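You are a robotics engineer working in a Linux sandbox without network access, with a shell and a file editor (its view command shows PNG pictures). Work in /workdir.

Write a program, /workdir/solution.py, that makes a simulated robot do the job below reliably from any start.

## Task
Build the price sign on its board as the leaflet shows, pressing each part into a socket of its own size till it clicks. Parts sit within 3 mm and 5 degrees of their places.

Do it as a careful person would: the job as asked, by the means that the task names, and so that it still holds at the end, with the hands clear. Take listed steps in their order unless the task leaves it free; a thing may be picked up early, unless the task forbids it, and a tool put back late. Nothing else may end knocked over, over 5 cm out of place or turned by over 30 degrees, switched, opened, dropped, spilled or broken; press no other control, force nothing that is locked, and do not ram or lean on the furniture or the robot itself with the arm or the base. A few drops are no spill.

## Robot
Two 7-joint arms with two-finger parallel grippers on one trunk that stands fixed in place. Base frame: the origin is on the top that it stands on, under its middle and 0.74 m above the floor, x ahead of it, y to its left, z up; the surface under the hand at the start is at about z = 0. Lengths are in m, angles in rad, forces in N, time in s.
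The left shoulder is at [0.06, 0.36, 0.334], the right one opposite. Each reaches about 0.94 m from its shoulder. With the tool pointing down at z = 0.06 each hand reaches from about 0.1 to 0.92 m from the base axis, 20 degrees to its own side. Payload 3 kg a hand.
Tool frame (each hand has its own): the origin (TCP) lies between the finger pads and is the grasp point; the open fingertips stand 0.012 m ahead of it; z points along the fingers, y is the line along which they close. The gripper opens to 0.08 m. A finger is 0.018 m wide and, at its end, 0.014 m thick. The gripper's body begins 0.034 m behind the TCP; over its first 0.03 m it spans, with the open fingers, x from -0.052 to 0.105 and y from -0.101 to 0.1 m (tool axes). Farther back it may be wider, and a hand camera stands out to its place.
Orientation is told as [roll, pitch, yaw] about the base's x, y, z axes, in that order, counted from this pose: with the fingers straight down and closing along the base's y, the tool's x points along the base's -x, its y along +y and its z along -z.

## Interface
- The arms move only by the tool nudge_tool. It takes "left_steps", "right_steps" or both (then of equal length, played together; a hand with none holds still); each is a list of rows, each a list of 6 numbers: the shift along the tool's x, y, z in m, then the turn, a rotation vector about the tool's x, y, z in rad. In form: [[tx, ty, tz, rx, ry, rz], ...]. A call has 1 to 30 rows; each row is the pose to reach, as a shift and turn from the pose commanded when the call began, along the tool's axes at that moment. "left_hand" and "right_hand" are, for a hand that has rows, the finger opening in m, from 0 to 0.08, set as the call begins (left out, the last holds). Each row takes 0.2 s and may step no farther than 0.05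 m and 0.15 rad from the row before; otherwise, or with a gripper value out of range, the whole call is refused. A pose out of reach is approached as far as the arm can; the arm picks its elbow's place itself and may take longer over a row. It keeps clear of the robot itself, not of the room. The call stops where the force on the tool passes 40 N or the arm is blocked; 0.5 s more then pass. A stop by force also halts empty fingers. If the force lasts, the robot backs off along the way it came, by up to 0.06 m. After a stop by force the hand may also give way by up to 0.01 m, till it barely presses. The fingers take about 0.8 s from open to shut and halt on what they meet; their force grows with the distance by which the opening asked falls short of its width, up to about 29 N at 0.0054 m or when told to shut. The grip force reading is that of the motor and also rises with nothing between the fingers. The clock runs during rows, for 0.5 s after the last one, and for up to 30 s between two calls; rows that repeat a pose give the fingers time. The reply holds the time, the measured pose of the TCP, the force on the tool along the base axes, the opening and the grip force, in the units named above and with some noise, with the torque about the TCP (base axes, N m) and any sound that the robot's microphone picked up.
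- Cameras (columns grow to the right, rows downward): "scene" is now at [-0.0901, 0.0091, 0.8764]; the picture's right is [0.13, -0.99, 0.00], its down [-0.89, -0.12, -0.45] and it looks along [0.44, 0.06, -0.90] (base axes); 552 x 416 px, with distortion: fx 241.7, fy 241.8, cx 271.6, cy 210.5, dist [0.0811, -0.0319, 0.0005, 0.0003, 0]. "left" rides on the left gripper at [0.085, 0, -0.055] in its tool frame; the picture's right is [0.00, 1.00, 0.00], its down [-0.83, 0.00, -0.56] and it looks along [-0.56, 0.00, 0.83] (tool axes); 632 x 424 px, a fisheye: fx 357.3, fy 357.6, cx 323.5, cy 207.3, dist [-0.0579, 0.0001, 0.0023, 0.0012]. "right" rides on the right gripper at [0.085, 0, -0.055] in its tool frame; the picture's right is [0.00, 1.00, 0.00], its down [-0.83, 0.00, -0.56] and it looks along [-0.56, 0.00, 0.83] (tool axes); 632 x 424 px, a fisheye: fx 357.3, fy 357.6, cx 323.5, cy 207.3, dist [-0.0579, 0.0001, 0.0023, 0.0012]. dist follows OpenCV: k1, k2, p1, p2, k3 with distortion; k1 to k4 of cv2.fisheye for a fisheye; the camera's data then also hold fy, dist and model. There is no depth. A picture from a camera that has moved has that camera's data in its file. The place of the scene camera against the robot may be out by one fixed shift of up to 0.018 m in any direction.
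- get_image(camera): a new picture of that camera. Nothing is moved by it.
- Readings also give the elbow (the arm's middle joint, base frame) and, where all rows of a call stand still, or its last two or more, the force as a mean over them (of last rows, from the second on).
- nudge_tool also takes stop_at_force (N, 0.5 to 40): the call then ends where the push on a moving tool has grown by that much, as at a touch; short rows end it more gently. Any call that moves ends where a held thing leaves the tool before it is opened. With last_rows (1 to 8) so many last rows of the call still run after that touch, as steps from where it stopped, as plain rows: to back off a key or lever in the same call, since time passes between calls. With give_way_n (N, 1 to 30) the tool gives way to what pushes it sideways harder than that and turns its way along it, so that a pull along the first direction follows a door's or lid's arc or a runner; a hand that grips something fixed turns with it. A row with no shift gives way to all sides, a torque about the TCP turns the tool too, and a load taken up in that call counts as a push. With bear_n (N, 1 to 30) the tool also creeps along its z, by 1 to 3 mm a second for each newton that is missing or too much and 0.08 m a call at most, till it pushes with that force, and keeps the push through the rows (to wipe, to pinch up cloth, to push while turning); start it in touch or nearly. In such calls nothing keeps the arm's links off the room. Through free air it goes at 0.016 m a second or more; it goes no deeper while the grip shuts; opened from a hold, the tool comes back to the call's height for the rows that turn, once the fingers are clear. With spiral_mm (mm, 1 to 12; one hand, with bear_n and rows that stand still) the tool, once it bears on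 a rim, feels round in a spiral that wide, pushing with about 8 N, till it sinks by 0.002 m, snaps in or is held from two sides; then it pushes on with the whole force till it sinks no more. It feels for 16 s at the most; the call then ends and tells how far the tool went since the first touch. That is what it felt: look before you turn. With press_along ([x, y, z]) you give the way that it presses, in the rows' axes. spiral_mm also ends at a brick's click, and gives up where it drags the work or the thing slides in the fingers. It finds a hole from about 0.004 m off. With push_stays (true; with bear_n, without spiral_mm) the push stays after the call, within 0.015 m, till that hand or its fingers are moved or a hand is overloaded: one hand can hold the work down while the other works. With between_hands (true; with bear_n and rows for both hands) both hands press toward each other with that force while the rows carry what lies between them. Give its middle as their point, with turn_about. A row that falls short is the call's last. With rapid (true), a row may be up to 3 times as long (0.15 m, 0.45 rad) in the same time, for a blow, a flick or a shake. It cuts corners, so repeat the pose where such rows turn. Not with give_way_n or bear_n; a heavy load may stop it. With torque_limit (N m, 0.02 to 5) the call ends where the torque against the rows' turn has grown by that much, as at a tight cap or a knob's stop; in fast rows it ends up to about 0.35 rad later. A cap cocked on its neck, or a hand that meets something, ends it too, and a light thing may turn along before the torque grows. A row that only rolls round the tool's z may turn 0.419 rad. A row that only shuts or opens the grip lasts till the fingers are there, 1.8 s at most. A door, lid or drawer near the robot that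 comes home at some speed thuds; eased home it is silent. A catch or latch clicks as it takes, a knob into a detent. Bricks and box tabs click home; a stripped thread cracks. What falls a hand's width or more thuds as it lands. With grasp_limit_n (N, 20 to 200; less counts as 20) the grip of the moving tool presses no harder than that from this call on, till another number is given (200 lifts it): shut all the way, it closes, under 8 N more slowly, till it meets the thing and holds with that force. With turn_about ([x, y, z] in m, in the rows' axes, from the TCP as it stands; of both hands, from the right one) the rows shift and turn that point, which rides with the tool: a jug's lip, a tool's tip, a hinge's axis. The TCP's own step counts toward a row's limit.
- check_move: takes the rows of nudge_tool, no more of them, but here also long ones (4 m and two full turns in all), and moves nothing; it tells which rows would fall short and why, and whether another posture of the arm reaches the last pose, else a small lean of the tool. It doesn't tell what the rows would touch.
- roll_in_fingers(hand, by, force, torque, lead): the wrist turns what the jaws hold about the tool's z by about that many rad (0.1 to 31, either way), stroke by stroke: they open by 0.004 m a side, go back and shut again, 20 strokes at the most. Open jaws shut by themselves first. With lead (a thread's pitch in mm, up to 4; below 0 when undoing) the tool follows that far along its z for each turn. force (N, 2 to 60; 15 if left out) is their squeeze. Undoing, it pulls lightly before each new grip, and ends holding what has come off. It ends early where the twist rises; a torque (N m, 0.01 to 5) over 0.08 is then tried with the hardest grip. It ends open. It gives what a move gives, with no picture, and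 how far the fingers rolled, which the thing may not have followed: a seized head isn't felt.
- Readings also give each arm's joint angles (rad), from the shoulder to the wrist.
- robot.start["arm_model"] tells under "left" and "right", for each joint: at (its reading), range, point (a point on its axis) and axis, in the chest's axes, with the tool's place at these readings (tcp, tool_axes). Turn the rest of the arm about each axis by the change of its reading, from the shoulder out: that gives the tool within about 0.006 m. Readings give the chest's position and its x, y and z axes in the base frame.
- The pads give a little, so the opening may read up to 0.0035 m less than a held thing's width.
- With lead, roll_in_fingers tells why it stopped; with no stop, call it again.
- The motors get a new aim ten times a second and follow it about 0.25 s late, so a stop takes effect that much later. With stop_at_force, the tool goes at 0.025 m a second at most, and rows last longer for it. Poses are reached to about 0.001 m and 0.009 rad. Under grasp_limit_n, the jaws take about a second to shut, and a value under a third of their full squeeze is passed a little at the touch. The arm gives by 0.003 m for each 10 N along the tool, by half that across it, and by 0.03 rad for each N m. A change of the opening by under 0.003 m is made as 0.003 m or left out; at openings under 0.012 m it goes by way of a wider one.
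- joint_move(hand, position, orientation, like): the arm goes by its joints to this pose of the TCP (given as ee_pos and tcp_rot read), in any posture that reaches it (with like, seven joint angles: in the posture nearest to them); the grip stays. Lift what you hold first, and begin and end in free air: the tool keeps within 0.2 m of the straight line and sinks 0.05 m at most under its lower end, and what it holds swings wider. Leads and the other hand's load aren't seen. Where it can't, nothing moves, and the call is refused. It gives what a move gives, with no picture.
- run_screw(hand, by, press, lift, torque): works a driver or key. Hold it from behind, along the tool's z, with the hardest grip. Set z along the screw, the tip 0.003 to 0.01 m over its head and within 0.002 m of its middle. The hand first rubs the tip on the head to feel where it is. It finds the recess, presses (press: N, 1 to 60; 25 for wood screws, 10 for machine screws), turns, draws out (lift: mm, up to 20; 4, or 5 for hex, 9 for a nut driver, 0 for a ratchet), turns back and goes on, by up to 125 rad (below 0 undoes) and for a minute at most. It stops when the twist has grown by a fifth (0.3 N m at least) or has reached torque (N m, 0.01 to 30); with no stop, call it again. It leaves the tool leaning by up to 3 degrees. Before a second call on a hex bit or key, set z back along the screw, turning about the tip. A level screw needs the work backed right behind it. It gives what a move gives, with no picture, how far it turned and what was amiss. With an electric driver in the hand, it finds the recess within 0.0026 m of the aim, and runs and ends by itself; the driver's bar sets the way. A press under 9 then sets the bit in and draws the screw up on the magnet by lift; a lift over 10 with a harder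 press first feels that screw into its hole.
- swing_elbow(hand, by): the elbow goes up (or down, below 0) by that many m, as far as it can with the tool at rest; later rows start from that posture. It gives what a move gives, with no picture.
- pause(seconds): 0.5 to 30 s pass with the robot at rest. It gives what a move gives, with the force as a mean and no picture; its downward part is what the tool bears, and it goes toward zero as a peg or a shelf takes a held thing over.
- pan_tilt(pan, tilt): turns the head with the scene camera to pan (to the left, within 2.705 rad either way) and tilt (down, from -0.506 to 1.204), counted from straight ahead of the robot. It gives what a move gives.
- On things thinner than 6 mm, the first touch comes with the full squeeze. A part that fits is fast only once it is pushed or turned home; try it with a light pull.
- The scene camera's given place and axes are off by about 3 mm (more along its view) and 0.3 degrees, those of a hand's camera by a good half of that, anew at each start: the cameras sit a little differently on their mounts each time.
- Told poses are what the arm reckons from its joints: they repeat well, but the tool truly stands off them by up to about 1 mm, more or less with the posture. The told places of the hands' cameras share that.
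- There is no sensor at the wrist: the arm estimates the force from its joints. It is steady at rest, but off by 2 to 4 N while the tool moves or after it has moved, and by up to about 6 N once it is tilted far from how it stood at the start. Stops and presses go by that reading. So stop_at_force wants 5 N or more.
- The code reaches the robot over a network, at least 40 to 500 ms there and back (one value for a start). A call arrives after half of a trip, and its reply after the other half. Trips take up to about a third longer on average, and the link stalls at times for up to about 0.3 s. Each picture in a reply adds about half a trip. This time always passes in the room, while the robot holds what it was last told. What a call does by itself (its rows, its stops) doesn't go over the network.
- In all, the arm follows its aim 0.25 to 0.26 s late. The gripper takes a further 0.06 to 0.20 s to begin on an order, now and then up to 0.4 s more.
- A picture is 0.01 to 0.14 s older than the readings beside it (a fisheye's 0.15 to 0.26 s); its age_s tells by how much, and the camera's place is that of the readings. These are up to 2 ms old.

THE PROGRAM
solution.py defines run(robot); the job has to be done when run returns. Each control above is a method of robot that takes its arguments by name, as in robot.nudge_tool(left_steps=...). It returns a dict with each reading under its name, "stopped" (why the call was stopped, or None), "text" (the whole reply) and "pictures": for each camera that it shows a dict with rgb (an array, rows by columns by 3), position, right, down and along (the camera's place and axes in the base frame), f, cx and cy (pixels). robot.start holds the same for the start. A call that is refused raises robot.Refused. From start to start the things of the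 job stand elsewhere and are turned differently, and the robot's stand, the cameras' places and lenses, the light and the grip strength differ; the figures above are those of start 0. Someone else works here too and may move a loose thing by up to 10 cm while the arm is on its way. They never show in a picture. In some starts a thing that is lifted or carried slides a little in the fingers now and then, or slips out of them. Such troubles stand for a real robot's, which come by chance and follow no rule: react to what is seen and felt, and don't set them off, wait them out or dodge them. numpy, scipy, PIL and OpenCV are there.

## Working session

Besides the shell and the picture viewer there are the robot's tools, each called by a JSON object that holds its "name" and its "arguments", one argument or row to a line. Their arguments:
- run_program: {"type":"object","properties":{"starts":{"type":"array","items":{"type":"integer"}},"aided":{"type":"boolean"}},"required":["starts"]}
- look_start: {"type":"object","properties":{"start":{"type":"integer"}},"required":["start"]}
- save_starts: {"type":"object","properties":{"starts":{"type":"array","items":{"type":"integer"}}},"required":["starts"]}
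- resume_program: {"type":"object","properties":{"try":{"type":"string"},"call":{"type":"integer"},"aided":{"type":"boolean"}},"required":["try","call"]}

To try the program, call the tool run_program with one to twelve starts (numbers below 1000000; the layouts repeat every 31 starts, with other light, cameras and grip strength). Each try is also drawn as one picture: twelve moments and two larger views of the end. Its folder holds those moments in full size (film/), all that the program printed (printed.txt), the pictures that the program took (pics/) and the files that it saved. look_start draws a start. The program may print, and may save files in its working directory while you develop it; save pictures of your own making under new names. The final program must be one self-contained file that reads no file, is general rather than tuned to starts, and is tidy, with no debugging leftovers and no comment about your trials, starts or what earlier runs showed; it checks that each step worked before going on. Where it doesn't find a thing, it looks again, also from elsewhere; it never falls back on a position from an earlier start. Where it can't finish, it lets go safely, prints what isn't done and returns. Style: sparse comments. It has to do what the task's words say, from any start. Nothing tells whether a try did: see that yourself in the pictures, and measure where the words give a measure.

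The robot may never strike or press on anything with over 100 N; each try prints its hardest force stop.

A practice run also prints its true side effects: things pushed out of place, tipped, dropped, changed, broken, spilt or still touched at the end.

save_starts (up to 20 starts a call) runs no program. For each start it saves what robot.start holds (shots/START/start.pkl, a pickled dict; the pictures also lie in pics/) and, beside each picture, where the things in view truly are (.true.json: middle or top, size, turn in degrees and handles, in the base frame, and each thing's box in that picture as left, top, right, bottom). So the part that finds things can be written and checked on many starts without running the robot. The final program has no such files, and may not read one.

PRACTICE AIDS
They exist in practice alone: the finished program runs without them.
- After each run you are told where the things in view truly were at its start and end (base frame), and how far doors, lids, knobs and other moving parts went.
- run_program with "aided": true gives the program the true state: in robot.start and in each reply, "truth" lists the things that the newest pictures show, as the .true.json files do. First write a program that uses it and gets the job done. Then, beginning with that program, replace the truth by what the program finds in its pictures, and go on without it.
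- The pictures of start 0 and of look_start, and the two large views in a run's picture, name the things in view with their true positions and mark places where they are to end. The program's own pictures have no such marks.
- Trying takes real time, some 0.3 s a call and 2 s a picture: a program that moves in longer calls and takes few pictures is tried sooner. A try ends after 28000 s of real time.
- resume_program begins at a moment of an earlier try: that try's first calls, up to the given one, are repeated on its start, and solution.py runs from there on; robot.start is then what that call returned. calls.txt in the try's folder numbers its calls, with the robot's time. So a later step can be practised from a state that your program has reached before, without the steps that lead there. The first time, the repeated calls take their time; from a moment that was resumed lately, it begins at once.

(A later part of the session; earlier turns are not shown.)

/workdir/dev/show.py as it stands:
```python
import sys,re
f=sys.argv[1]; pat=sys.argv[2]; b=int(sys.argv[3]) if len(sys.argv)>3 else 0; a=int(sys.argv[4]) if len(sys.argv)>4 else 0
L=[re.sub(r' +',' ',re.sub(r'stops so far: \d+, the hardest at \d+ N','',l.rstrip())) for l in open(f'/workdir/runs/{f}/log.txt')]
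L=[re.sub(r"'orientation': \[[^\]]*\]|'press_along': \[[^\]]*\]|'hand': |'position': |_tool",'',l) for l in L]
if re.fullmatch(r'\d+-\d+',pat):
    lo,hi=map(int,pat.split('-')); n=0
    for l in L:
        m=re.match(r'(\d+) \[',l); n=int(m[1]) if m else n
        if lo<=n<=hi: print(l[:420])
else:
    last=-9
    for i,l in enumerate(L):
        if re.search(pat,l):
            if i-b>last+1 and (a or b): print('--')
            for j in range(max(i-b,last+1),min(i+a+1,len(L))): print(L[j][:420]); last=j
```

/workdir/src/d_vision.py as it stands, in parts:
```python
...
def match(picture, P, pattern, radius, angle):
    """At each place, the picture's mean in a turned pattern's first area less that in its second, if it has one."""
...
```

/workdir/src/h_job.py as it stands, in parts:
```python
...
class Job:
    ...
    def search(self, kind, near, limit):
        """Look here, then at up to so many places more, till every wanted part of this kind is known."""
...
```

```bash
cd /workdir; cat > dev/clicks.py <<'E'
import re,glob,sys
tot=ok=0
for f in sorted(sum((glob.glob(f'/workdir/runs/{p}/log.txt') for p in sys.argv[1:]),[])):
    L=[l for l in open(f) if re.match(r'\d+ \[',l)]
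    for i,l in enumerate(L):
        if 'spiral_mm' in l:
            tot+=1
            if 'snap' in l: ok+=1; continue
            print(f.split('/')[3],l.split()[0], re.search(r'p=\[[^\]]*\]',l)[0], (re.search(r'hand\): ([^;]*)',l) or '??')[1][:50], (re.search(r'first touch: (\[[^\]]*\])',l) or '??')[1], '|', [(j,re.search(r'F=\[[^\]]*\]',L[i+j])[0] if 'F=' in L[i+j] else '', 'stop'*('stopped' in L[i+j]),'SNAP'*('snap' in L[i+j])) for j in range(1,min(10,len(L)-i)) if 'stop_at_force\': 2' in L[i+j] or 'snap' in L[i+j]])
print(tot,ok)
E
python3 dev/clicks.py '02[0-5]_*'
```

```text
024_start12 608 p=[171.7 604.1  38.3] it sank and bears again, or is held from two sides [0.0001, 0.0001, -0.0002] | [(1, 'F=[-0.2, 0.4, 4.7]', 'stop', ''), (7, 'F=[0.4, 1.0, 2.2]', 'stop', 'SNAP')]
024_start17 517 p=[172.5  88.8  38.8] it sank and bears again, or is held from two sides [-0.0002, -0.0009, -0.0045] | [(1, 'F=[-2.8, -5.7, 17.9]', '', 'SNAP')]
024_start17 550 p=[279.  146.1  36.2] it sank and bears again, or is held from two sides [-0.0005, -0.0008, -0.0044] | [(1, 'F=[-3.0, -7.5, 16.4]', '', ''), (2, 'F=[-0.1, 0.3, -1.4]', '', 'SNAP')]
024_start26 548 p=[299.9 -50.8  38.1] it sank and bears again, or is held from two sides [-0.0009, 0.0001, -0.0045] | [(1, 'F=[1.6, -2.1, 0.7]', 'stop', 'SNAP')]
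024_start26 680 p=[238.8 -95.7  36.2] the force on the tool passed its limit at 40 N (th [0.0007, -0.001, -0.0035] | [(1, 'F=[2.3, 1.1, -1.8]', 'stop', ''), (7, 'F=[2.8, 1.1, -1.6]', 'stop', 'SNAP')]
024_start28 474 p=[321.4 178.4  38.1] it sank and bears again, or is held from two sides [-0.0008, -0.0005, -0.0009] | [(1, 'F=[-2.0, 0.3, 6.4]', 'stop', ''), (7, 'F=[-1.0, 0.1, 1.5]', 'stop', 'SNAP')]
024_start30 217 p=[344.4 138.7  39.4] it sank and bears again, or is held from two sides [-0.0005, -0.0001, -0.0042] | [(1, 'F=[-2.8, 1.9, 3.2]', 'stop', 'SNAP')]
024_start30 628 p=[273.5 192.5  38.6] it sank and bears again, or is held from two sides [-0.0006, -0.0001, -0.0042] | [(1, 'F=[-2.7, -8.5, 18.4]', '', 'SNAP')]
024_start30 819 p=[266.1  37.1  43.1] the force on the tool passed its limit at 40 N (th ? | [(8, 'F=[1.0, 1.7, 1.5]', 'stop', 'SNAP')]
024_start30 903 p=[238.9 107.3  37.6] the force on the tool passed its limit at 40 N (th [-0.0003, -0.001, 0.0002] | [(1, 'F=[0.7, -0.1, -0.9]', 'stop', ''), (7, 'F=[-1.5, 0.4, 1.5]', 'stop', 'SNAP')]
024_start5 438 p=[321.  -64.2  38.2] it sank and bears again, or is held from two sides [-0.0013, 0.0005, -0.0009] | [(1, 'F=[-0.8, -1.9, 2.2]', 'stop', 'SNAP')]
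025_start0 186 p=[205.1  -8.8  37.9] it sank and bears again, or is held from two sides [-0.0002, -0.0002, -0.0038] | [(1, 'F=[-0.9, -0.9, 1.3]', 'stop', 'SNAP')]
025_start0 619 p=[298.9 -28.8  40.1] it sank and bears again, or is held from two sides [-0.0004, -0.0005, -0.0024] | [(1, 'F=[0.2, 0.2, -0.9]', 'stop', 'SNAP')]
025_start11 278 p=[341.6 441.7  38. ] it sank and bears again, or is held from two sides [0.0003, 0.0003, -0.0045] | [(1, 'F=[0.3, -1.4, 0.7]', 'stop', ''), (2, 'F=[0.3, -1.4, 0.7]', '', 'SNAP')]
025_start11 371 p=[272.1 495.1  37.7] it sank and bears again, or is held from two sides [-0.0013, -0.0012, -0.0012] | [(1, 'F=[1.8, -1.3, 5.7]', 'stop', ''), (7, 'F=[1.2, -1.9, 3.2]', 'stop', 'SNAP')]
025_start11 509 p=[275.7 353.9  42.2] it sank and bears again, or is held from two sides [0.0002, -0.0057, -0.0004] | [(1, 'F=[-0.2, -0.2, 8.4]', 'stop', '')]
025_start11 643 p=[355.2 379.9  38.1] it sank and bears again, or is held from two sides [-0.0003, 0.0001, -0.0011] | [(1, 'F=[0.3, -1.6, 1.4]', 'stop', ''), (2, 'F=[0.5, -1.6, 1.6]', '', 'SNAP')]
025_start11 722 p=[303.  376.9  38.6] it sank and bears again, or is held from two sides [-0.0001, -0.0016, 0.0] | [(1, 'F=[-3.2, -6.2, 14.5]', '', ''), (7, 'F=[-2.2, -7.4, 17.7]', '', ''), (8, 'F=[-0.2, 1.8, 0.1]', '', 'SNAP')]
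025_start12 305 p=[ 20.6 659.8  37.6] it sank and bears again, or is held from two sides [0.0, 0.0005, -0.001] | [(1, 'F=[0.5, 0.5, 0.9]', 'stop', 'SNAP')]
025_start12 736 p=[169.8 604.6  38.3] it sank and bears again, or is held from two sides [0.0002, -0.0006, -0.0039] | [(1, 'F=[-1.6, 0.4, 6.3]', 'stop', ''), (7, 'F=[0.8, 0.5, 2.8]', 'stop', 'SNAP')]
025_start12 829 p=[128.5 616.8  38.7] it sank and bears again, or is held from two sides [0.0012, -0.0001, -0.0001] | [(1, 'F=[-0.1, 0.5, 6.9]', 'stop', ''), (7, 'F=[1.3, 0.3, 2.9]', 'stop', 'SNAP')]
025_start22 426 p=[418.3 254.   37.2] it sank and bears again, or is held from two sides [-0.0015, -0.0009, 0.0] | [(1, 'F=[1.3, 0.9, -0.5]', 'stop', ''), (7, 'F=[1.2, 0.4, -0.8]', 'stop', 'SNAP')]
025_start22 557 p=[436.1 281.4  38. ] it sank and bears again, or is held from two sides [-0.0005, -0.0002, -0.0043] | [(1, 'F=[0.4, -0.1, -0.4]', 'stop', 'SNAP')]
025_start22 655 p=[390.1 277.5  37.8] it sank and bears again, or is held from two sides [-0.0016, 0.0007, -0.0009] | [(1, 'F=[1.1, -0.2, 0.7]', 'stop', 'SNAP')]
025_start25 126 p=[241.9 175.2  40.8] it sank and bears again, or is held from two sides [-0.0001, -0.0009, 0.0001] | [(1, 'F=[0.4, -6.5, 18.1]', '', ''), (7, 'F=[-0.6, 0.2, -0.3]', 'stop', 'SNAP')]
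025_start28 481 p=[321.2 179.   38.5] it sank and bears again, or is held from two sides [-0.0009, 0.0001, -0.001] | [(1, 'F=[-2.0, 0.9, 0.9]', 'stop', ''), (2, 'F=[-1.7, 0.9, -0.3]', '', 'SNAP')]
247 221
```

```bash
cd /workdir; for r in runs/02[45]_*; do r=$(basename $r); python3 dev/show.py $r 'socket True' | sed -E "s/^/$r /" | cut -c1-230; done; cat src/d_y_traces.py; cat runs/025_start25/printed.txt
```

```text
025_start11  # find_fallen (0.8s) 1 views short green bar/1 [274.7 357.42 32.76] 97 s=0.71 [96.96 -6.98 -4.12] socket True
025_start11  # find_fallen (0.6s) 1 views short green bar/1 [273.24 357.54 34.28] -83 s=0.72 [-83.18 9.25 7.91] socket True
025_start11  # find_fallen (3.0s) 4 views short green bar/1 [273.69 354.7 32.49] 93 s=0.54 [92.78 12.16 29.27] socket True
025_start25  # find_fallen (2.5s) 4 views long red bar/0 [276.08 198.53 34.14] 11 s=0.75 [ 11.09 7.03 -46.24] socket True
025_start25  # find_fallen (3.9s) 4 views long red bar/1 [276.4 204.95 32.3 ] -169 s=0.79 [-169.31 2.82 -42.8 ] socket True
025_start25  # find_fallen (3.1s) 4 views long red bar/1 [274.06 198.42 34.08] 10 s=0.67 [ 10.49 7.89 -43.52] socket True
025_start25  # find_fallen (2.2s) 4 views long red bar/0 [275.91 206.63 32.81] -173 s=0.78 [-173.03 0.41 -50.92] socket True
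025_start25  # find_fallen (2.5s) 4 views long red bar/1 [276.25 202.92 32.92] 9 s=0.82 [ 9.11 -1.69 -7.46] socket True
025_start25  # find_fallen (0.7s) 1 views long red bar/0 [274.71 200.08 37.82] 5 s=0.89 [ 5.34 -0.58 -60.09] socket True
025_start25  # find_fallen (2.2s) 4 views long red bar/1 [275.23 199.75 33.97] 10 s=0.78 [ 9.73 8.23 -42.72] socket True
025_start25  # find_fallen (2.8s) 4 views long red bar/1 [276.3 202.51 31.66] 5 s=0.81 [ 4.63 -8.67 -15.76] socket True


# ---------------------------------------------------------------- parts that lie askew

class Trace:
    """What each pixel of a view says for or against a part of this kind that the scenery lacks."""

    def __init__(self, view, kind, scenery, is_ours):
        self.view, self.kind = view, kind
        uv = np.stack(np.meshgrid(*(np.arange(0, n, 2) for n in view.size)), -1)
        rays = view.rays(uv)
        depth, expected = (a.reshape(uv.shape[:2]) for a in first_hit(scenery, view.eye, rays))
        self.depth = np.minimum(depth, view.eye[2] / np.maximum(-rays[:, 2], 0.2).reshape(depth.shape))
        self.hit = view.eye + rays.reshape(*depth.shape, 3) * self.depth[..., None]
        shown = view.shows(self.hit.reshape(-1, 3)).reshape(depth.shape) & is_ours(self.hit, 0.13) & (expected != 'hand')
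        shown = morph(shown, cv2.MORPH_ERODE, 5)
        plain = (expected != 'paper') | (self.hit[..., 2] < 0.02)
        level = cv2.morphologyEx(self.hit[..., 2], cv2.MORPH_GRADIENT, disc(3)) < MM

        picture = cv2.GaussianBlur(view.tinted, (0, 0), 0.8)
        colours, (r, g, b) = patches(picture), np.moveaxis(picture, -1, 0)
        # Black plastic is warmer than the blue table in shadow. Dim rims show as ridges.
        black = (b < 0.55) & (r < 0.75) & (g < 1.08 * r) & (cv2.blur(r - 1.17 * b, (5, 5)) > 0) & ~colours['red']
        rims = cv2.resize(np.uint8(morph(expected == 'white', cv2.MORPH_DILATE, 5)), b.shape[::-1]) > 0
        black = morph(black & ~(rims & (r + 0.1 > 1.13 * cv2.blur(r + 0.1, (9, 9)))), cv2.MORPH_CLOSE, 2)
        bright = np.isin(expected, ('', 'white', 'paper')) | level & ~np.isin(expected, ('board', 'black'))
        self.worth = {'black': (1.0 * (morph(black, cv2.MORPH_ERODE, 7)[::2, ::2] & bright & plain) - ~black[::2, ::2]) * shown}
        if not kind.finned:
            seen = colours[kind.colour][::2, ::2]
            news = seen & plain & ~morph(expected == kind.colour, cv2.MORPH_DILATE, 5)
            self.worth[kind.colour] = (1.0 * news - ~seen) * shown

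    def seeds(self):
        return self.hit[morph(self.worth[self.kind.colour] > 0, cv2.MORPH_OPEN, 1 if self.kind.finned else 3)]

    def rate(self, P, normals, colours):
        """For each set of surface points, the share of its picture that is borne out less the share that is belied."""
        sight = P - self.view.eye
        far = np.linalg.norm(sight, axis=-1)
        u, v = np.moveaxis(np.clip(self.view.project(P) / 2 + 0.5, 0, np.array(self.depth.shape[::-1]) - 1).astype(int), -1, 0)
        area = np.maximum(-(sight * normals).sum(-1) / far, 0) * (far < self.depth[v, u] + 3 * MM)
        return 4 * sum(area * worth[v, u] * (colours == colour) for colour, worth in self.worth.items()).mean(-1)


def rating(traces, poses, count=160):
    P, normals, colours = (a[::len(a) // count] for a in traces[0].kind.cloud)
    R = poses[:, :3, :3].transpose(0, 2, 1)
    return np.mean([t.rate(P @ R + poses[:, None, :3, 3], normals @ R, colours) for t in traces], axis=0)


def best_fit(traces, scenery, rng):
    """The part, at rest on the scenery, that these traces bear out best, or None."""
    kind, seeds = traces[0].kind, np.vstack([t.seeds() for t in traces])
    if len(seeds) < 20:
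        return None
    low, step = seeds.min(0)[:2] - 0.08, 2 * MM
    grid = chart(low, seeds.max(0)[:2] + 0.08, step, 0.0)
    sky = grid.mean((0, 1)) + 50 * UP
    rays = unit(grid - sky).reshape(-1, 3)
    ground = np.maximum(sky[2] + rays[:, 2] * first_hit(scenery, sky, rays, 99)[0], 0).reshape(grid.shape[:2])
    hull = np.vstack([kind.shape.V, kind.cloud[0][::8]]) - kind.middle

    def dropped(X):
        """Poses for rows of x, y, yaw, pitch and roll, and the heights of their middles."""
        poses = np.tile(np.eye(4), (len(X), 1, 1))
        poses[:, :3, :3] = R = Rotation.from_euler('ZYX', X[:, 2:]).as_matrix()
        P = hull @ R.transpose(0, 2, 1)
        i, j = np.moveaxis(np.clip((P[..., :2] + X[:, None, :2] - low) / step + 0.5, 0, np.array(ground.shape) - 1).astype(int), -1, 0)
        z = (ground[i, j] - P[..., 2]).max(1)
        poses[:, :3, 3] = np.c_[X[:, :2], z] - R @ kind.middle
        return poses, z

    count = 3000
    X = np.c_[seeds[rng.integers(len(seeds), size=count), :2] + rng.normal(0, kind.length / 5, (count, 2)),
              rng.uniform(-np.pi, np.pi, count), rng.normal(0, 0.15, count), rng.uniform(-np.pi, np.pi, count)]
    for spread in np.geomspace(1, 0.1, 16):
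        poses, z = dropped(X)
        rates = rating(traces, poses)
        order = np.argsort(2 * z - rates)[:int(10 + 50 * spread)]
        X = np.vstack([X[order], X[rng.choice(order, 500)] + spread * rng.normal(0, [0.008, 0.008, 0.35, 0.2, 0.8], (500, 5))])
    return Part(kind, poses[order[0]], rates[order[0]])
Trying again: the short red bar slipped out
Trying again: the long red bar slipped out
Trying again: the long red bar slipped out
Trying again: the long red bar could not be pressed home
Trying again: the long red bar could not be pressed home
Trying again: the fingers missed the fallen long red bar
Trying again: the long red bar could not be pressed home
Trying again: the long red bar could not be pressed home
Trying again: the long red bar could not be pressed home
Trying again: the long red bar could not be pressed home
Trying again: the long red bar could not be pressed home
Trying again: the short green bar slipped out
Trying again: the short green bar is not where it was
Trying again: the short green bar is not where it was
Trying again: the short green bar is not where it was
Trying again: the short green bar slipped out
Trying again: the blue driver slipped out
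Trying again: the fingers missed the yellow dot
Trying again: the fingers missed the yellow dot
Trying again: the yellow dot lies otherwise than it seemed
Trying again: the fingers missed the yellow dot
Trying again: the yellow dot slipped out
Trying again: the visor slipped out
The sign is built.
```

```bash
cd /workdir; python3 dev/show.py 025_start12 'pick TROUBLE' 9 0 | sed -E "s/q=\[[^]]*\]//" | cut -c1-330 | head -90
```

```text
--
 # seating_grips (0.0s) left [1.34]
 # seating_grips (0.0s) right []
 # choose (0.0s) ==== right cost 2.36 short red bar/0 [359.08 330.31 7. ] -54 s=0.74 spot None
180 [512] joint_move {'left', [0.5462, 0.2614, 0.407], 'like': [-0.2, -0.2, 0.0, -2.1, 0.0, 1.9, -0.03], } -> t=321.5 p=[546.9 262.1 406.3]  F=[0.7, 0.8, 1.4] w=0.08 g=0.0
181 [515] joint_move {'right', [0.4272, 0.0019, 0.2815], 'like': [0.64, 0.17, 0.4, -2.06, -0.77, 1.72, -0.7], } -> t=324.6 p=[426.6 2.2 281.9]  F=[-0.1, -1.0, -0.6] w=0.046 g=0.0
182 [518] joint_move {'right', [0.37, 0.3383, 0.0695], 'like': [0.79, 1.13, 0.6, -1.12, -0.63, 2.08, -2.36], } -> t=327.6 p=[369.5 338.2 69.9]  F=[0.6, -0.9, 0.9] w=0.046 g=0.0
183 [519] nudge {'right_steps': '3 rows to [0. 0. 0. 0. 0. 0.]', 'right_hand': 0.058} -> t=329.0 p=[369.5 338.1 69.8]  F=[0.6, -0.9, 1.1] w=0.0581 g=0.0
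184 [520] get_image {'camera': 'right'} ->
 # note (0.6s) short green bar/0 [334.97 425.27 6. ] 106 s=0.81; blue driver/1 [288.94 267.51 10. ] 77 s=0.62 | loose 15 strays 8
 # pick TROUBLE ('the short red bar is not where it was', array([0.36, 0.33, 0.01]))
--
 # choose (0.6s) ==== left cost 8.51 long green bar/0 [ 97.57 457.01 6. ] -57 s=0.81 spot [ 360. 213.23 6. 0. 2221.44 2221.44]
745 [1753] joint_move {'left', [0.1504, 0.6055, 0.0975], 'like': [2.19, 0.3, -1.19, -2.7, -2.37, 3.58, 1.13], } -> t=1267.2 p=[150.2 605.9 97.6]  F=[-0.1, -0.2, 0.4] w=0.0 g=22.7
746 [1756] joint_move {'left', [0.0832, 0.4972, 0.0721], 'like': [2.27, 0.44, -0.81, -2.74, -2.75, 3.64, -0.73], } -> t=1270.5 p=[ 83.1 497.2 71.5]  F=[-1.5, 0.9, -0.5] w=0.0 g=23.1
747 [1757] nudge {'left_steps': '3 rows to [0. 0. 0. 0. 0. 0.]', 'left_hand': 0.038043697311067784} -> t=1272.2 p=[ 83. 497.5 71.5]  F=[-1.4, 0.4, -0.5] w=0.0378 g=0.1
748 [1758] get_image {'camera': 'left'} ->
 # note (0.3s) long green bar/0 [ 98.02 461.12 6. ] -57 s=0.54 | loose 5 strays 9
749 [1760] nudge {'left_steps': '1 rows to [ 3.04 1.76 22.8 5.37 -4.01 8.01]'} -> t=1273.5 p=[ 86.6 491.9 49.5]  F=[0.6, -0.8, 0.3] w=0.0378 g=0.1
750 [1761] nudge {'left_steps': '2 rows to [ 0.59 -0.39 35.08 -1.34 7. 1.55]', 'stop_at_force': 12} -> t=1275.1 p=[ 87.6 483.1 27.2]  F=[1.6, 0.5, 0.8] w=0.0378 g=0.0 left hand out of reach, approached as far as the arm can: row 2 (row 2: the arm would meet the robot's body; short by 0.011 m and 0.0 rad)
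751 [1762] nudge {'left_steps': '2 rows to [ -3.61 -1.41 -46.65 -6.73 9. -6.45]'} -> t=1276.1 p=[ 83.1 497.2 71.4]  F=[0.7, 1.7, 0.9] w=0.0378 g=0.1
 # pick TROUBLE ('the fingers missed the long green bar', array([0.09, 0.48, 0.02]))
--
 # choose (0.8s) ==== left cost 11.65 long green bar/0 [ 99.57 460.31 6. ] -57 s=0.77 spot [ 360. 213.23 6. 0. 2221.44 2221.44]
756 [1776] joint_move {'left', [0.0634, 0.7202, 0.1439], 'like': [2.19, 0.01, -0.83, -2.62, -2.49, 3.32, -0.43], } -> t=1288.4 p=[ 63.4 720.1 143.4]  F=[-0.4, 0.4, 0.8] w=0.08 g=0.1
757 [1777] joint_move {'left', [0.0855, 0.5006, 0.0721], 'like': [2.25, 0.45, -0.8, -2.73, -2.76, 3.65, -0.73], } -> t=1289.9 p=[ 85.4 500.6 71.9]  F=[0.4, 1.7, 0.7] w=0.08 g=0.0
758 [1778] nudge {'left_steps': '3 rows to [0. 0. 0. 0. 0. 0.]', 'left_hand': 0.03804369731106505} -> t=1291.5 p=[ 85.5 500.6 71.8]  F=[0.6, 0.9, 1.5] w=0.0374 g=0.0
759 [1779] get_image {'camera': 'left'} ->
 # note (0.3s) long green bar/0 [ 97.95 460.87 6. ] -57 s=0.58 | loose 5 strays 9
760 [1781] nudge {'left_steps': '2 rows to [ 0.82 -1.35 24.11 -2.42 2.01 3.73]'} -> t=1292.9 p=[ 86.1 492.3 49.5]  F=[-0.2, 0.6, 0.8] w=0.0374 g=0.1
761 [1782] nudge {'left_steps': '2 rows to [-0.48 -0.25 35.36 1.86 -4. -2.72]', 'stop_at_force': 12} -> t=1294.5 p=[ 88.5 482.7 27. ]  F=[-0.9, -1.2, 1.0] w=0.0374 g=0.0 left hand out of reach, approached as far as the arm can: row 2 (row 2: the arm would meet the robot's body; short by 0.011 m and 0.0 rad)
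762 [1783] nudge {'left_steps': '3 rows to [ -0.56 1.05 -48.32 3.5 -6. -8.29]'} -> t=1295.7 p=[ 84.6 499.9 72.2]  F=[-0.3, 1.6, -0.6] w=0.0374 g=0.1
 # pick TROUBLE ('the fingers missed the long green bar', array([0.09, 0.48, 0.02]))
--
767 [1794] joint_move {'right', [0.6416, 0.0542, 0.3051], 'like': [0.68, 0.38, -0.04, -1.73, -0.27, 2.42, 0.77], } -> t=1306.1 p=[642.3 53.8 305.6]  F=[1.3, 0.3, -0.9] w=0.0484 g=0.0
768 [1796] joint_move {'right', [0.5462, -0.2614, 0.407], 'like': [0.2, -0.2, 0.0, -2.1, 0.0, 1.9, 0.77], } -> t=1308.0 p=[ 546.7 -262.2 407.6]  F=[1.2, -0.2, -0.1] w=0.0484 g=0.0
769 [1797] joint_move {'left', [0.2311, 0.618, 0.1593], 'like': [2.13, -0.71, -1.2, -2.84, -1.0, 2.07, -0.33], } -> t=1309.6 p=[231.1 618.6 158.9]  F=[-0.7, 1.1, -0.4] w=0.08 g=0.2
770 [1800] joint_move {'left', [0.1276, 0.4787, 0.0716], 'like': [1.38, 0.29, -0.65, -2.84, -2.59, 3.57, -0.4], } -> t=1312.5 p=[127.5 479. 71.5]  F=[-0.5, 1.5, 0.4] w=0.08 g=0.0
771 [1801] nudge {'left_steps': '3 rows to [0. 0. 0. 0. 0. 0.]', 'left_hand': 0.058} -> t=1313.9 p=[127.7 479.4 71.5]  F=[-1.0, -0.1, -0.1] w=0.0581 g=0.1
772 [1802] get_image {'camera': 'left'} ->
 # note (0.3s) long green bar/0 [ 98.94 459.9 6. ] -56 s=0.60 | loose 5 strays 9
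773 [1803] nudge {'left_steps': '1 rows to [-1.07 0.36 22.77 -2.23 0. -7.2 ]'} -> t=1315.1 p=[123.9 476.4 59.4]  F=[-0.7, 1.8, -0.2] w=0.0581 g=0.0 left hand out of reach, approached as far as the arm can: row 1 (row 1: the arm would meet the robot's body; short by 0.01 m and 0.0 rad)
774 [1804] nudge {'left_steps': '1 rows to [ 1.03 -0.42 -12.98 0.3 -0. 0.96]'} -> t=1315.9 p=[127.7 480. 71.5]  F=[0.3, 2.1, -1.2] w=0.0581 g=0.0
 # pick TROUBLE ('the fingers missed the long green bar', array([0.11, 0.47, 0.02]))
--
 # seating_grips (0.0s) right []
 # choose (1.3s) ==== left cost 7.30 long green bar/0 [ 98.24 459.15 6. ] -57 s=0.79 spot [ 372. 195.23 6. 1209.2 -1209.2 -1209.2 ]
779 [1815] joint_move {'left', [0.1673, 0.5036, 0.0706], 'like': [2.31, -1.17, -1.95, -2.66, -0.8, 1.59, 0.95], } -> t=1326.0 p=[167.8 504. 70.1]  F=[-0.1, 0.0, -0.1] w=0.08 g=0.0
780 [1816] nudge {'left_steps': '3 rows to [0. 0. 0. 0. 0. 0.]', 'left_hand': 0.05900277305820424} -> t=1327.4 p=[167.6 504. 70.1]  F=[-0.1, 0.0, 0.2] w=0.0589 g=0.0
781 [1818] get_image {'camera': 'left'} ->
 # note (0.2s) long green bar/0 [ 98.93 459.3 6. ] -57 s=0.69 | loose 5 strays 9
782 [1819] nudge {'left_steps': '3 rows to [-0.01 -0.33 56.2 -3.04 -5.01 4.49]'} -> t=1329.0 p=[127.7 478.4 40. ]  F=[1.1, -0.8, 0.9] w=0.0589 g=0.0
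783 [1822] nudge {'left_steps': '2 rows to [ 0.13 -0.65 35.04 2.75 4. -3.06]', 'stop_at_force': 12} -> t=1330.1 p=[118.6 471.9 32.6]  F=[-0.2, 3.0, 0.9] w=0.0589 g=0.1 left hand out of reach, approached as far as the arm can: row 1 (row 1: the arm would meet the robot's body; short by 0.004 m and 0.0 rad)
784 [1823] nudge {'left_steps': '3 rows to [ -0.51 0.56 -69.55 4.09 11.01 -6.48]'} -> t=1331.3 p=[167.7 504.6 70.6]  F=[-2.2, 0.0, 0.3] w=0.0589 g=0.1
 # pick TROUBLE ('the fingers missed the long green bar', array([0.1 , 0.46, 0.02]))
--
 # note (0.4s) blue driver/1 [286.43 606.43 10. ] 170 s=0.75 | loose 4 strays 9
 # seating_grips (0.1s) left [1.14, 1.43]
 # seating_grips (0.0s) right []
 # choose (0.1s) ==== left cost 1.95 blue driver/1 [286.43 606.43 10. ] 170 s=0.75 spot None
852 [1960] joint_move {'left', [0.2864, 0.6064, 0.076], 'like': [-0.74, 0.41, 1.29, -2.82, -1.12, 2.7, -1.37], } -> t=1450.4 p=[286.9 606.3 76.1]  F=[-0.4, -1.6, -0.4] w=0.08 g=0.1
853 [1961] nudge {'left_steps': '3 rows to [0. 0. 0. 0. 0. 0.]', 'left_hand': 0.028000000000000004} -> t=1452.2 p=[286.9 606.3 76. ]  F=[-0.4, -1.5, -0.5] w=0.0281 g=0.1
854 [1962] get_image {'camera': 'left'} ->
 # fit_board (0.1s) 0.70 n=250 [ 0.18 -1.4 0.31 0.31 2.53 6.99]
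 # note (0.1s) | loose 3 strays 9
 # pick TROUBLE ('the blue driver is not where it was', array([0.29, 0.61, 0.01]))
--
 # note (0.3s) blue driver/1 [285.49 605.58 10. ] 171 s=0.76 | loose 4 strays 9
 # seating_grips (0.1s) left [1.15, 1.44]
 # seating_grips (0.0s) right []
 # choose (0.1s) ==== left cost 1.97 blue driver/1 [285.49 605.58 10. ] 171 s=0.76 spot None
858 [1971] joint_move {'left', [0.2855, 0.6056, 0.076], 'like': [0.54, 0.04, 0.27, -2.92, -0.07, 2.96, -0.53], } -> t=1460.1 p=[285.7 605.5 76.3]  F=[-2.0, -0.1, -0.1] w=0.0796 g=0.1
859 [1972] nudge {'left_steps': '3 rows to [0. 0. 0. 0. 0. 0.]', 'left_hand': 0.054} -> t=1461.7 p=[285.5 605.6 76.2]  F=[-2.0, -0.2, 0.0] w=0.0534 g=0.1
860 [1974] get_image {'camera': 'left'} ->
 # fit_board (0.1s) 0.74 n=570 [-0.54 0.03 -0.19 1.09 1.75 0.51]
 # note (0.3s) blue driver/2 [285.91 604.75 10. ] 170 s=0.59 | loose 4 strays 9
 # pick TROUBLE ('the blue driver lies otherwise than it seemed',)
--
 # fit_board (0.2s) 0.76 n=533 [ 0.11 0.24 0.15 2.99 1.47 -1.28]
 # note (0.3s) visor/1 [368.86 663.34 21. ] 141 s=0.56 | loose 1 strays 10
 # seating_grips (0.0s) left [0.28]
 # seating_grips (0.0s) right []
 # choose (0.1s) ==== left cost 0.51 visor/1 [368.86 663.34 21. ] 141 s=0.56 spot None
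1051 [2497] joint_move {'left', [0.3689, 0.6633, 0.0875], 'like': [0.43, 0.2, 0.32, -2.61, -0.18, 2.8, -1.56], } -> t=1784.7 p=[369.7 662.9 86.6]  F=[-1.8, 0.1, -0.1] w=0.08 g=0.1
1052 [2498] nudge {'left_steps': '3 rows to [0. 0. 0. 0. 0. 0.]', 'left_hand': 0.02} -> t=1786.3 p=[369.8 663. 87. ]  F=[-0.9, -1.0, -0.2] w=0.0207 g=0.1
1053 [2500] get_image {'camera': 'left'} ->
 # note (0.1s) | loose 1 strays 10
 # pick TROUBLE ('the visor is not where it was', array([0.37, 0.66, 0.02]))
--
 # fit_board (0.1s) 0.82 n=638 [-0.95 -1.62 -0.5 1.59 -3.14 6.5 ]
```

```bash
cd /workdir; python3 dev/show.py 025_start12 1053-1110 | grep -E "#|get_image" | grep -v -E "fit_board|seating" | cut -c1-200; cat dev/pics.py; cd dev; python3 pics.py 025_start12 1050 1053; cat ../src/d_vision.py
```

```text
1053 [2500] get_image {'camera': 'left'} ->
 # note (0.1s) | loose 1 strays 10
 # pick TROUBLE ('the visor is not where it was', array([0.37, 0.66, 0.02]))
 # mount TROUBLE ('the visor is not where it was', array([0.37, 0.66, 0.02]))
1056 [2508] get_image {'camera': 'left'} ->
 # note (0.3s) | loose 0 strays 11
 # find_fallen (0.9s) 1 views visor/1 [361.14 663.31 22.11] 142 s=0.49 [142.12 -0.59 -10.99] socket False
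1058 [2519] get_image {'camera': 'left'} ->
 # note (0.3s) | loose 0 strays 11
1060 [2525] get_image {'camera': 'left'} ->
 # note (0.3s) | loose 0 strays 11
1062 [2533] get_image {'camera': 'left'} ->
 # note (0.3s) visor/0 [371.21 666.78 5.67] 142 s=0.43 | loose 1 strays 10
1064 [2541] get_image {'camera': 'left'} ->
 # note (0.2s) visor/1 [369.8 665.09 21. ] 141 s=0.37 | loose 1 strays 10
 # find_fallen (3.3s) 4 views visor/0 [361.24 659.17 21.82] -35 s=0.11 [-35.33 -4.47 153.58] socket False
1078 [2590] get_image {'camera': 'left'} ->
 # note (0.4s) | loose 1 strays 10
 # set_down (0.5s) done
 # rescue (3.0s) done
1081 [2600] get_image {'camera': 'left'} ->
 # note (0.2s) | loose 1 strays 10
 # find_fallen (1.0s) 1 views visor/0 [377.01 239.87 26.27] 153 s=0.28 [152.75 17.18 54.89] socket False
1083 [2609] get_image {'camera': 'left'} ->
 # note (0.4s) | loose 1 strays 10
1085 [2615] get_image {'camera': 'left'} ->
 # note (0.4s) visor/1 [357.13 262.2 21. ] 145 s=0.52 | loose 1 strays 10
1087 [2621] get_image {'camera': 'left'} ->
 # note (0.4s) | loose 1 strays 8
1089 [2627] get_image {'camera': 'left'} ->
 # note (0.4s) | loose 1 strays 8
 # find_fallen (2.9s) 4 views visor/1 [354.5 269.76 32.06] -30 s=0.17 [-30. -20.15 -8.95] socket False
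1102 [2669] get_image {'camera': 'right'} ->
 # note (0.2s) | loose 1 strays 8
 # set_down (0.3s) done
 # rescue (2.7s) done
1104 [2675] get_image {'camera': 'left'} ->
 # note (0.2s) | loose 1 strays 8
 # find_fallen (0.4s) 1 views None None socket False
1106 [2681] get_image {'camera': 'left'} ->
 # note (0.2s) | loose 1 strays 8
1108 [2688] get_image {'camera': 'left'} ->
 # note (0.2s) | loose 1 strays 8
1110 [2694] get_image {'camera': 'left'} ->
 # note (0.2s) | loose 1 strays 8
from common import *
ims=[]
for a in sys.argv[1:]:
    if '_' in a: run=a; continue
    v,d=dview(vfile(run,int(a))); im=(255*(v.rgb/255)**0.8).astype(np.uint8).copy(); cv2.putText(im,a,(5,20),0,0.7,(255,255,0),2); ims.append(im)
n=3 if len(ims)>4 else 2
while len(ims)%n: ims.append(ims[0]*0)
cv2.imwrite('/workdir/dev/m0.png',np.vstack([np.hstack(ims[i:i+n]) for i in range(0,len(ims),n)])[...,::-1])


# ---------------------------------------------------------------- finding things

Part = namedtuple('Part', 'kind T score')
FAINT = 2.2


def middle(part):
    return apply(part.T, part.kind.middle)


def distance(a, b):
    return np.linalg.norm((a - b)[:2])


def disc(n):
    return cv2.getStructuringElement(cv2.MORPH_ELLIPSE, (n, n))


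def chart(low, high, step, z):
    x, y = (np.arange(a, b, step) for a, b in zip(low, high))
    return np.stack(np.broadcast_arrays(x[:, None], y, z), -1)


def overhead(view, P, solids=()):
    """The picture laid onto a grid of points, and where it shows them."""
    uv = np.float32(view.project(P))
    coarse = P[2::5, 2::5]
    shown = cv2.erode(np.uint8(view.shows(coarse.reshape(-1, 3), solids).reshape(coarse.shape[:2])), np.ones((3, 3)))
    return (cv2.remap(view.tinted, uv[..., 0], uv[..., 1], cv2.INTER_LINEAR),
            cv2.resize(shown, P.shape[1::-1], interpolation=cv2.INTER_NEAREST) > 0)


def mosaic(views, P):
    """Each point's colour from the view that sees it most steeply."""
    picture, best = np.ones(P.shape, np.float32), np.zeros(P.shape[:2])
    for view in views:
        colours, shown = overhead(view, P, MAST)
        steep = shown * unit(view.eye - P)[..., 2]
        picture[steep > best], best = colours[steep > best], np.maximum(best, steep)
    return picture, best > 0


def match(picture, P, pattern, radius, angle):
    """At each place, the picture's mean in a turned pattern's first area less that in its second, if it has one."""
    step = P[1, 0, 0] - P[0, 0, 0]
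    n = int(radius / step)
    G = apply(spin('z', -angle), chart([-n * step] * 2, [(n + 0.5) * step] * 2, step, 0.0))
    weights = sum(sign * area / area.sum() for sign, area in zip((1, -1), pattern(G)))
    picture = cv2.copyMakeBorder(np.float32(picture), n, n, n, n, cv2.BORDER_REPLICATE)
    return cv2.matchTemplate(picture, np.float32(weights), cv2.TM_CCORR)


def peak(score, P, angle):
    return score.max(), pose(P[np.unravel_index(score.argmax(), score.shape)]) @ spin('z', angle)


def beyond(P, size):
    return (abs(P[..., :2]) - np.asarray(size) / 2).max(-1)


def board_guesses(views, P, bare):
    """Poses at which a dark plate is seen, this share of it with pale rims; the best first."""
    picture, shown = mosaic(views, P)
    dark = np.clip(0.62 - cv2.erode(picture[..., 2], disc(5)), -0.2, 0.2) * shown
    light = np.log(cv2.GaussianBlur(picture.max(2), (0, 0), 0.8) + 0.1)
    ridges = np.clip(light - cv2.blur(light, (7, 7)), -0.2, 0.4) * bare

    def plate(G):
        out = beyond(G, BOARD)
        return (out < 0) * (1 + 2 * (out > -0.015)), (out > 0.004) & (out < 0.02)

    def rims(G):
        off = np.min([abs(beyond(apply(inv(S), G), kind.foot) - 1.3 * MM) for kind in KINDS for S in kind.sockets], axis=0)
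        return off < 2 * MM, (off > 2 * MM) & (off < 8 * MM)

    found = [peak(match(dark, P, plate, 0.18, a) + match(ridges, P, rims, 0.18, a), P, a) for a in np.arange(0, 6.28, 0.05)]
    return [T for _, T in sorted(found, key=lambda f: -f[0])]


def paper(views, P):
    """How much each point looks like paper rather than the blue table, and where any view shows it."""
    picture, shown = mosaic(views, P)
    pale = np.clip(np.log((picture[..., 0] + 0.05) / (picture[..., 2] + 0.05)) / 0.2, 0, 1)
    return pale * (picture[..., 0] > 0.45) * (chroma(picture).max(2) < 0.42) * shown, shown


def find_leaflet(views, P, board):
    """The middle of the lower edge of the leaflet that stands behind the board, after its score."""
    def edge(G):
        strip = beyond(G - [0.008, 0, 0], (0.016, 0.432)) < 0
        return strip, ~strip & (beyond(G, (0.032, 0.52)) < 0)

    pale, near = paper(views, P)[0], (abs(P[..., 1] - board[1, 3]) < 0.35) & (P[..., 0] > board[0, 3])
    return max((peak(match(pale, P, edge, 0.27, a) * near, P, a) for a in np.arange(-0.3, 0.3, 0.012)), key=lambda f: f[0])


def find_stands(views, leaflet):
    """Solids for the leaflet and for whatever else stands in line with it."""
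    G = chart([0.002, -0.9], [0.021, 0.9], 2 * MM, 0.0)
    pale, shown = paper(views, apply(leaflet, G))
    table = ndimage.median_filter(paper(views, apply(leaflet, G - [0.06, 0, 0]))[0].mean(0), 75)
    y = G[0, :, 1]
    taken = (pale.mean(0) > 0.5 + 0.45 * table) | ~shown.all(0) | (abs(y) > 0.64) | (abs(y) < 0.21)
    taken = ndimage.binary_closing(ndimage.binary_opening(taken, np.ones(12)), np.ones(25))
    return [prism(STAND, 'y', (y[run][0] / MM - 4, y[run][-1] / MM + 4), 'paper').moved(leaflet)
            for run, in ndimage.find_objects(ndimage.label(taken)[0])]


def find_edge(views, leaflet):
    """How far to the left of the leaflet's middle the blue table ends."""
    G = chart([-0.3, 0.5], [0, 0.72], 3 * MM, 0.0)
    picture, shown = mosaic(views, apply(leaflet, G))
    r, g, b = np.moveaxis(chroma(picture), -1, 0)
    other = ((g - (r + b) / 2 > 0.03) | (picture.mean(2) < 0.3)) & shown
    return G[0, np.argmax(np.r_[other.sum(0) > 0.5 * shown.sum(0) + 5, True]) - 1, 1]


def morph(mask, operation, size):
    return cv2.morphologyEx(np.uint8(mask), operation, disc(size)) > 0


def colour_masks(picture, gain=1.0):
    """Where each colour is seen; a gain lets fainter ones pass."""
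    r, g, b = np.moveaxis(chroma(gain * picture + (1 - gain) * picture.mean(2, keepdims=True)), -1, 0)
    return {'red': (r > 0.46) & (g < 0.255), 'yellow': (b < 0.17) & (g > 0.28) & (r > 0.39),
            'green': (g > 0.385) & (r < 0.33), 'blue': (b - r > 0.04 * gain) & (b - g > 0.035 * gain)}


def patches(picture):
    """For each colour, where it is plain to see and the faint pixels that join those."""
    plain, faint = colour_masks(picture), colour_masks(picture, FAINT)
    return {c: ndimage.binary_propagation(m, np.ones((3, 3)), morph(m | faint[c], cv2.MORPH_CLOSE, 1 if c == 'blue' else 5))
            for c, m in plain.items()}


def convex(mask):
    out = np.zeros(mask.shape, np.uint8)
    for border in cv2.findContours(np.uint8(mask), cv2.RETR_EXTERNAL, cv2.CHAIN_APPROX_SIMPLE)[0]:
        cv2.fillConvexPoly(out, cv2.convexHull(border), 1)
    return out > 0


class Blobs:
    """What stands out from the table in one view, on a chart with a pixel for each millimetre."""

    def __init__(self, view, centre, radius, solids):
        self.view, self.P = view, chart(centre[:2] - radius - 0.06, centre[:2] + radius + 0.06, MM, 0.009)
        picture, self.shown = overhead(view, self.P, solids)
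        picture = cv2.GaussianBlur(picture, (0, 0), 0.8)
        self.masks = patches(picture)
        self.bodies = {c: convex(morph(m, cv2.MORPH_CLOSE, 9 if c == 'blue' else 1)) for c, m in self.masks.items()}
        around = cv2.morphologyEx(cv2.medianBlur(np.minimum(picture[..., 2], 1.2), 5), cv2.MORPH_CLOSE, np.ones((65, 65)))
        self.masks['black'] = (picture[..., 2] < 0.58 * around) & ~np.any(list(self.masks.values()), axis=0)
        self.bodies['black'] = self.masks['black'] & self.shown & ~np.any(list(self.bodies.values()), axis=0)
        self.near = np.linalg.norm(self.P[..., :2] - centre[:2], axis=2) < radius

    def __iter__(self):
        """Each blob's colour and points."""
        for colour, mask in self.bodies.items():
            n, labels, _, middles = cv2.connectedComponentsWithStats(np.uint8(morph(mask, cv2.MORPH_OPEN, 15 if colour == 'black' else 5)))
            for i in range(1, n):
                own = labels == i
                if self.near[int(middles[i, 1]), int(middles[i, 0])] and own.sum() > 70 and self.shown[own].mean() > 0.3:
                    yield colour, self.P[own]

    def overlap(self, kind, T):
        """How well the part's own colours cover what is seen about it."""
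        P = self.P[::2, ::2]
        reach = (np.linalg.norm(P[..., :2] - apply(T, kind.middle)[:2], axis=2) < kind.length / 2 + 0.03) & self.shown[::2, ::2]
        colours = first_hit(kind.shape.at(T), self.view.eye, unit(P[reach] - self.view.eye))[1]
        main, black = (self.masks[c][::2, ::2][reach] for c in (kind.colour, 'black'))
        agree = (black & (colours == 'black')) | (main & (colours == kind.colour)) | (~main & (colours == 'metal'))
        close = cdist(P[reach], P[reach][colours != '']).min(1, initial=1) < 6 * MM
        return agree.sum() / (((main & close) | (colours != '')).sum() + 1)

    def centred(self, kind, T, points):
        """The pose, shifted so that the part's colour is seen where these points are."""
        V = np.vstack([s.V for s in kind.shape.solids if s.colour == kind.colour])
        for _ in range(2):
            seen = self.view.ground(self.view.project(apply(T, V)), points[0, 2])
            m = cv2.moments(cv2.convexHull(np.float32(seen[:, :2] / MM)))
            T = shifted(T, [*(points.mean(0)[:2] - np.array([m['m10'], m['m01']]) / m['m00'] * MM), 0])
        return T

    def identify(self, colour, points, known):
        """The part that explains a blob best; it may be one of the known."""
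        spread, axes = np.linalg.eigh(np.cov(points[:, :2].T))
        start = pose([*points.mean(0)[:2], 0]) @ spin('z', np.arctan2(axes[1, 1], axes[0, 1]))
        pixel = np.linalg.norm(points.mean(0) - self.view.eye) / self.view.pic['f']
        reaches = np.maximum(np.array([4, 2.5, 1.5]) * MM / pixel, 2)
        guesses = [(p.kind, settle(self.view, p.kind, p.kind.put(p.T), reaches)) for p in known
                   if p.kind.colour == colour and distance(middle(p), points.mean(0)) < 0.03]
        for kind in KINDS:
            if kind.colour != colour or abs(np.sqrt(12 * spread[1]) - kind.length) > 0.025:
                continue
            turns = np.arange(0, 6.2, np.pi / 6 if len(kind.turns) == 4 else np.pi)
            for rest in kind.rests:
                for turn in turns if rest is kind.rests[0] else turns[:len(turns) // len(kind.turns)]:
                    T = self.centred(kind, start @ spin('z', turn) @ rest, points)
                    guesses.append((kind, settle(self.view, kind, T, reaches)))
        guesses = [(kind, settle(self.view, kind, f.T, (3, 2))) for kind, f in sorted(guesses, key=lambda g: -g[1].score)[:4]]
        return max((Part(kind, f.T, f.score * self.overlap(kind, f.T)) for kind, f in guesses), key=lambda p: p.score, default=None)


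def settle(view, kind, T, reaches):
    """Fit a part that rests on a level surface."""
    return fit(view, kind.shape, T, [4 * MM, 4 * MM, 0, 0, 0, 0.15], view.solids, reaches, pose(apply(T, kind.middle)))


def locate(view, kind, T, hand, sigma, others=()):
    """Fit a part in a hand's fingers, where it may have slid or swung."""
    others = view.solids + list(others)
    best = fit(view, kind.shape, T, sigma, others, frame=hand)
    if best.score < 0.75:
        for x, z, swing in itertools.product((0, -0.005, 0.005), (0, -0.004, 0.004), (0, -0.25, 0.25)):
            start = hand @ twist([x, 0, z, 0, swing, 0]) @ inv(hand) @ T
            f = fit(view, kind.shape, start, sigma * np.array([2, 1, 2, 1, 3, 1]), others, (12, 8, 5, 3, 2, 2), hand)
            if f.score > best.score + 0.05 and f.count > 0.5 * best.count:
                best = f
    return best
```

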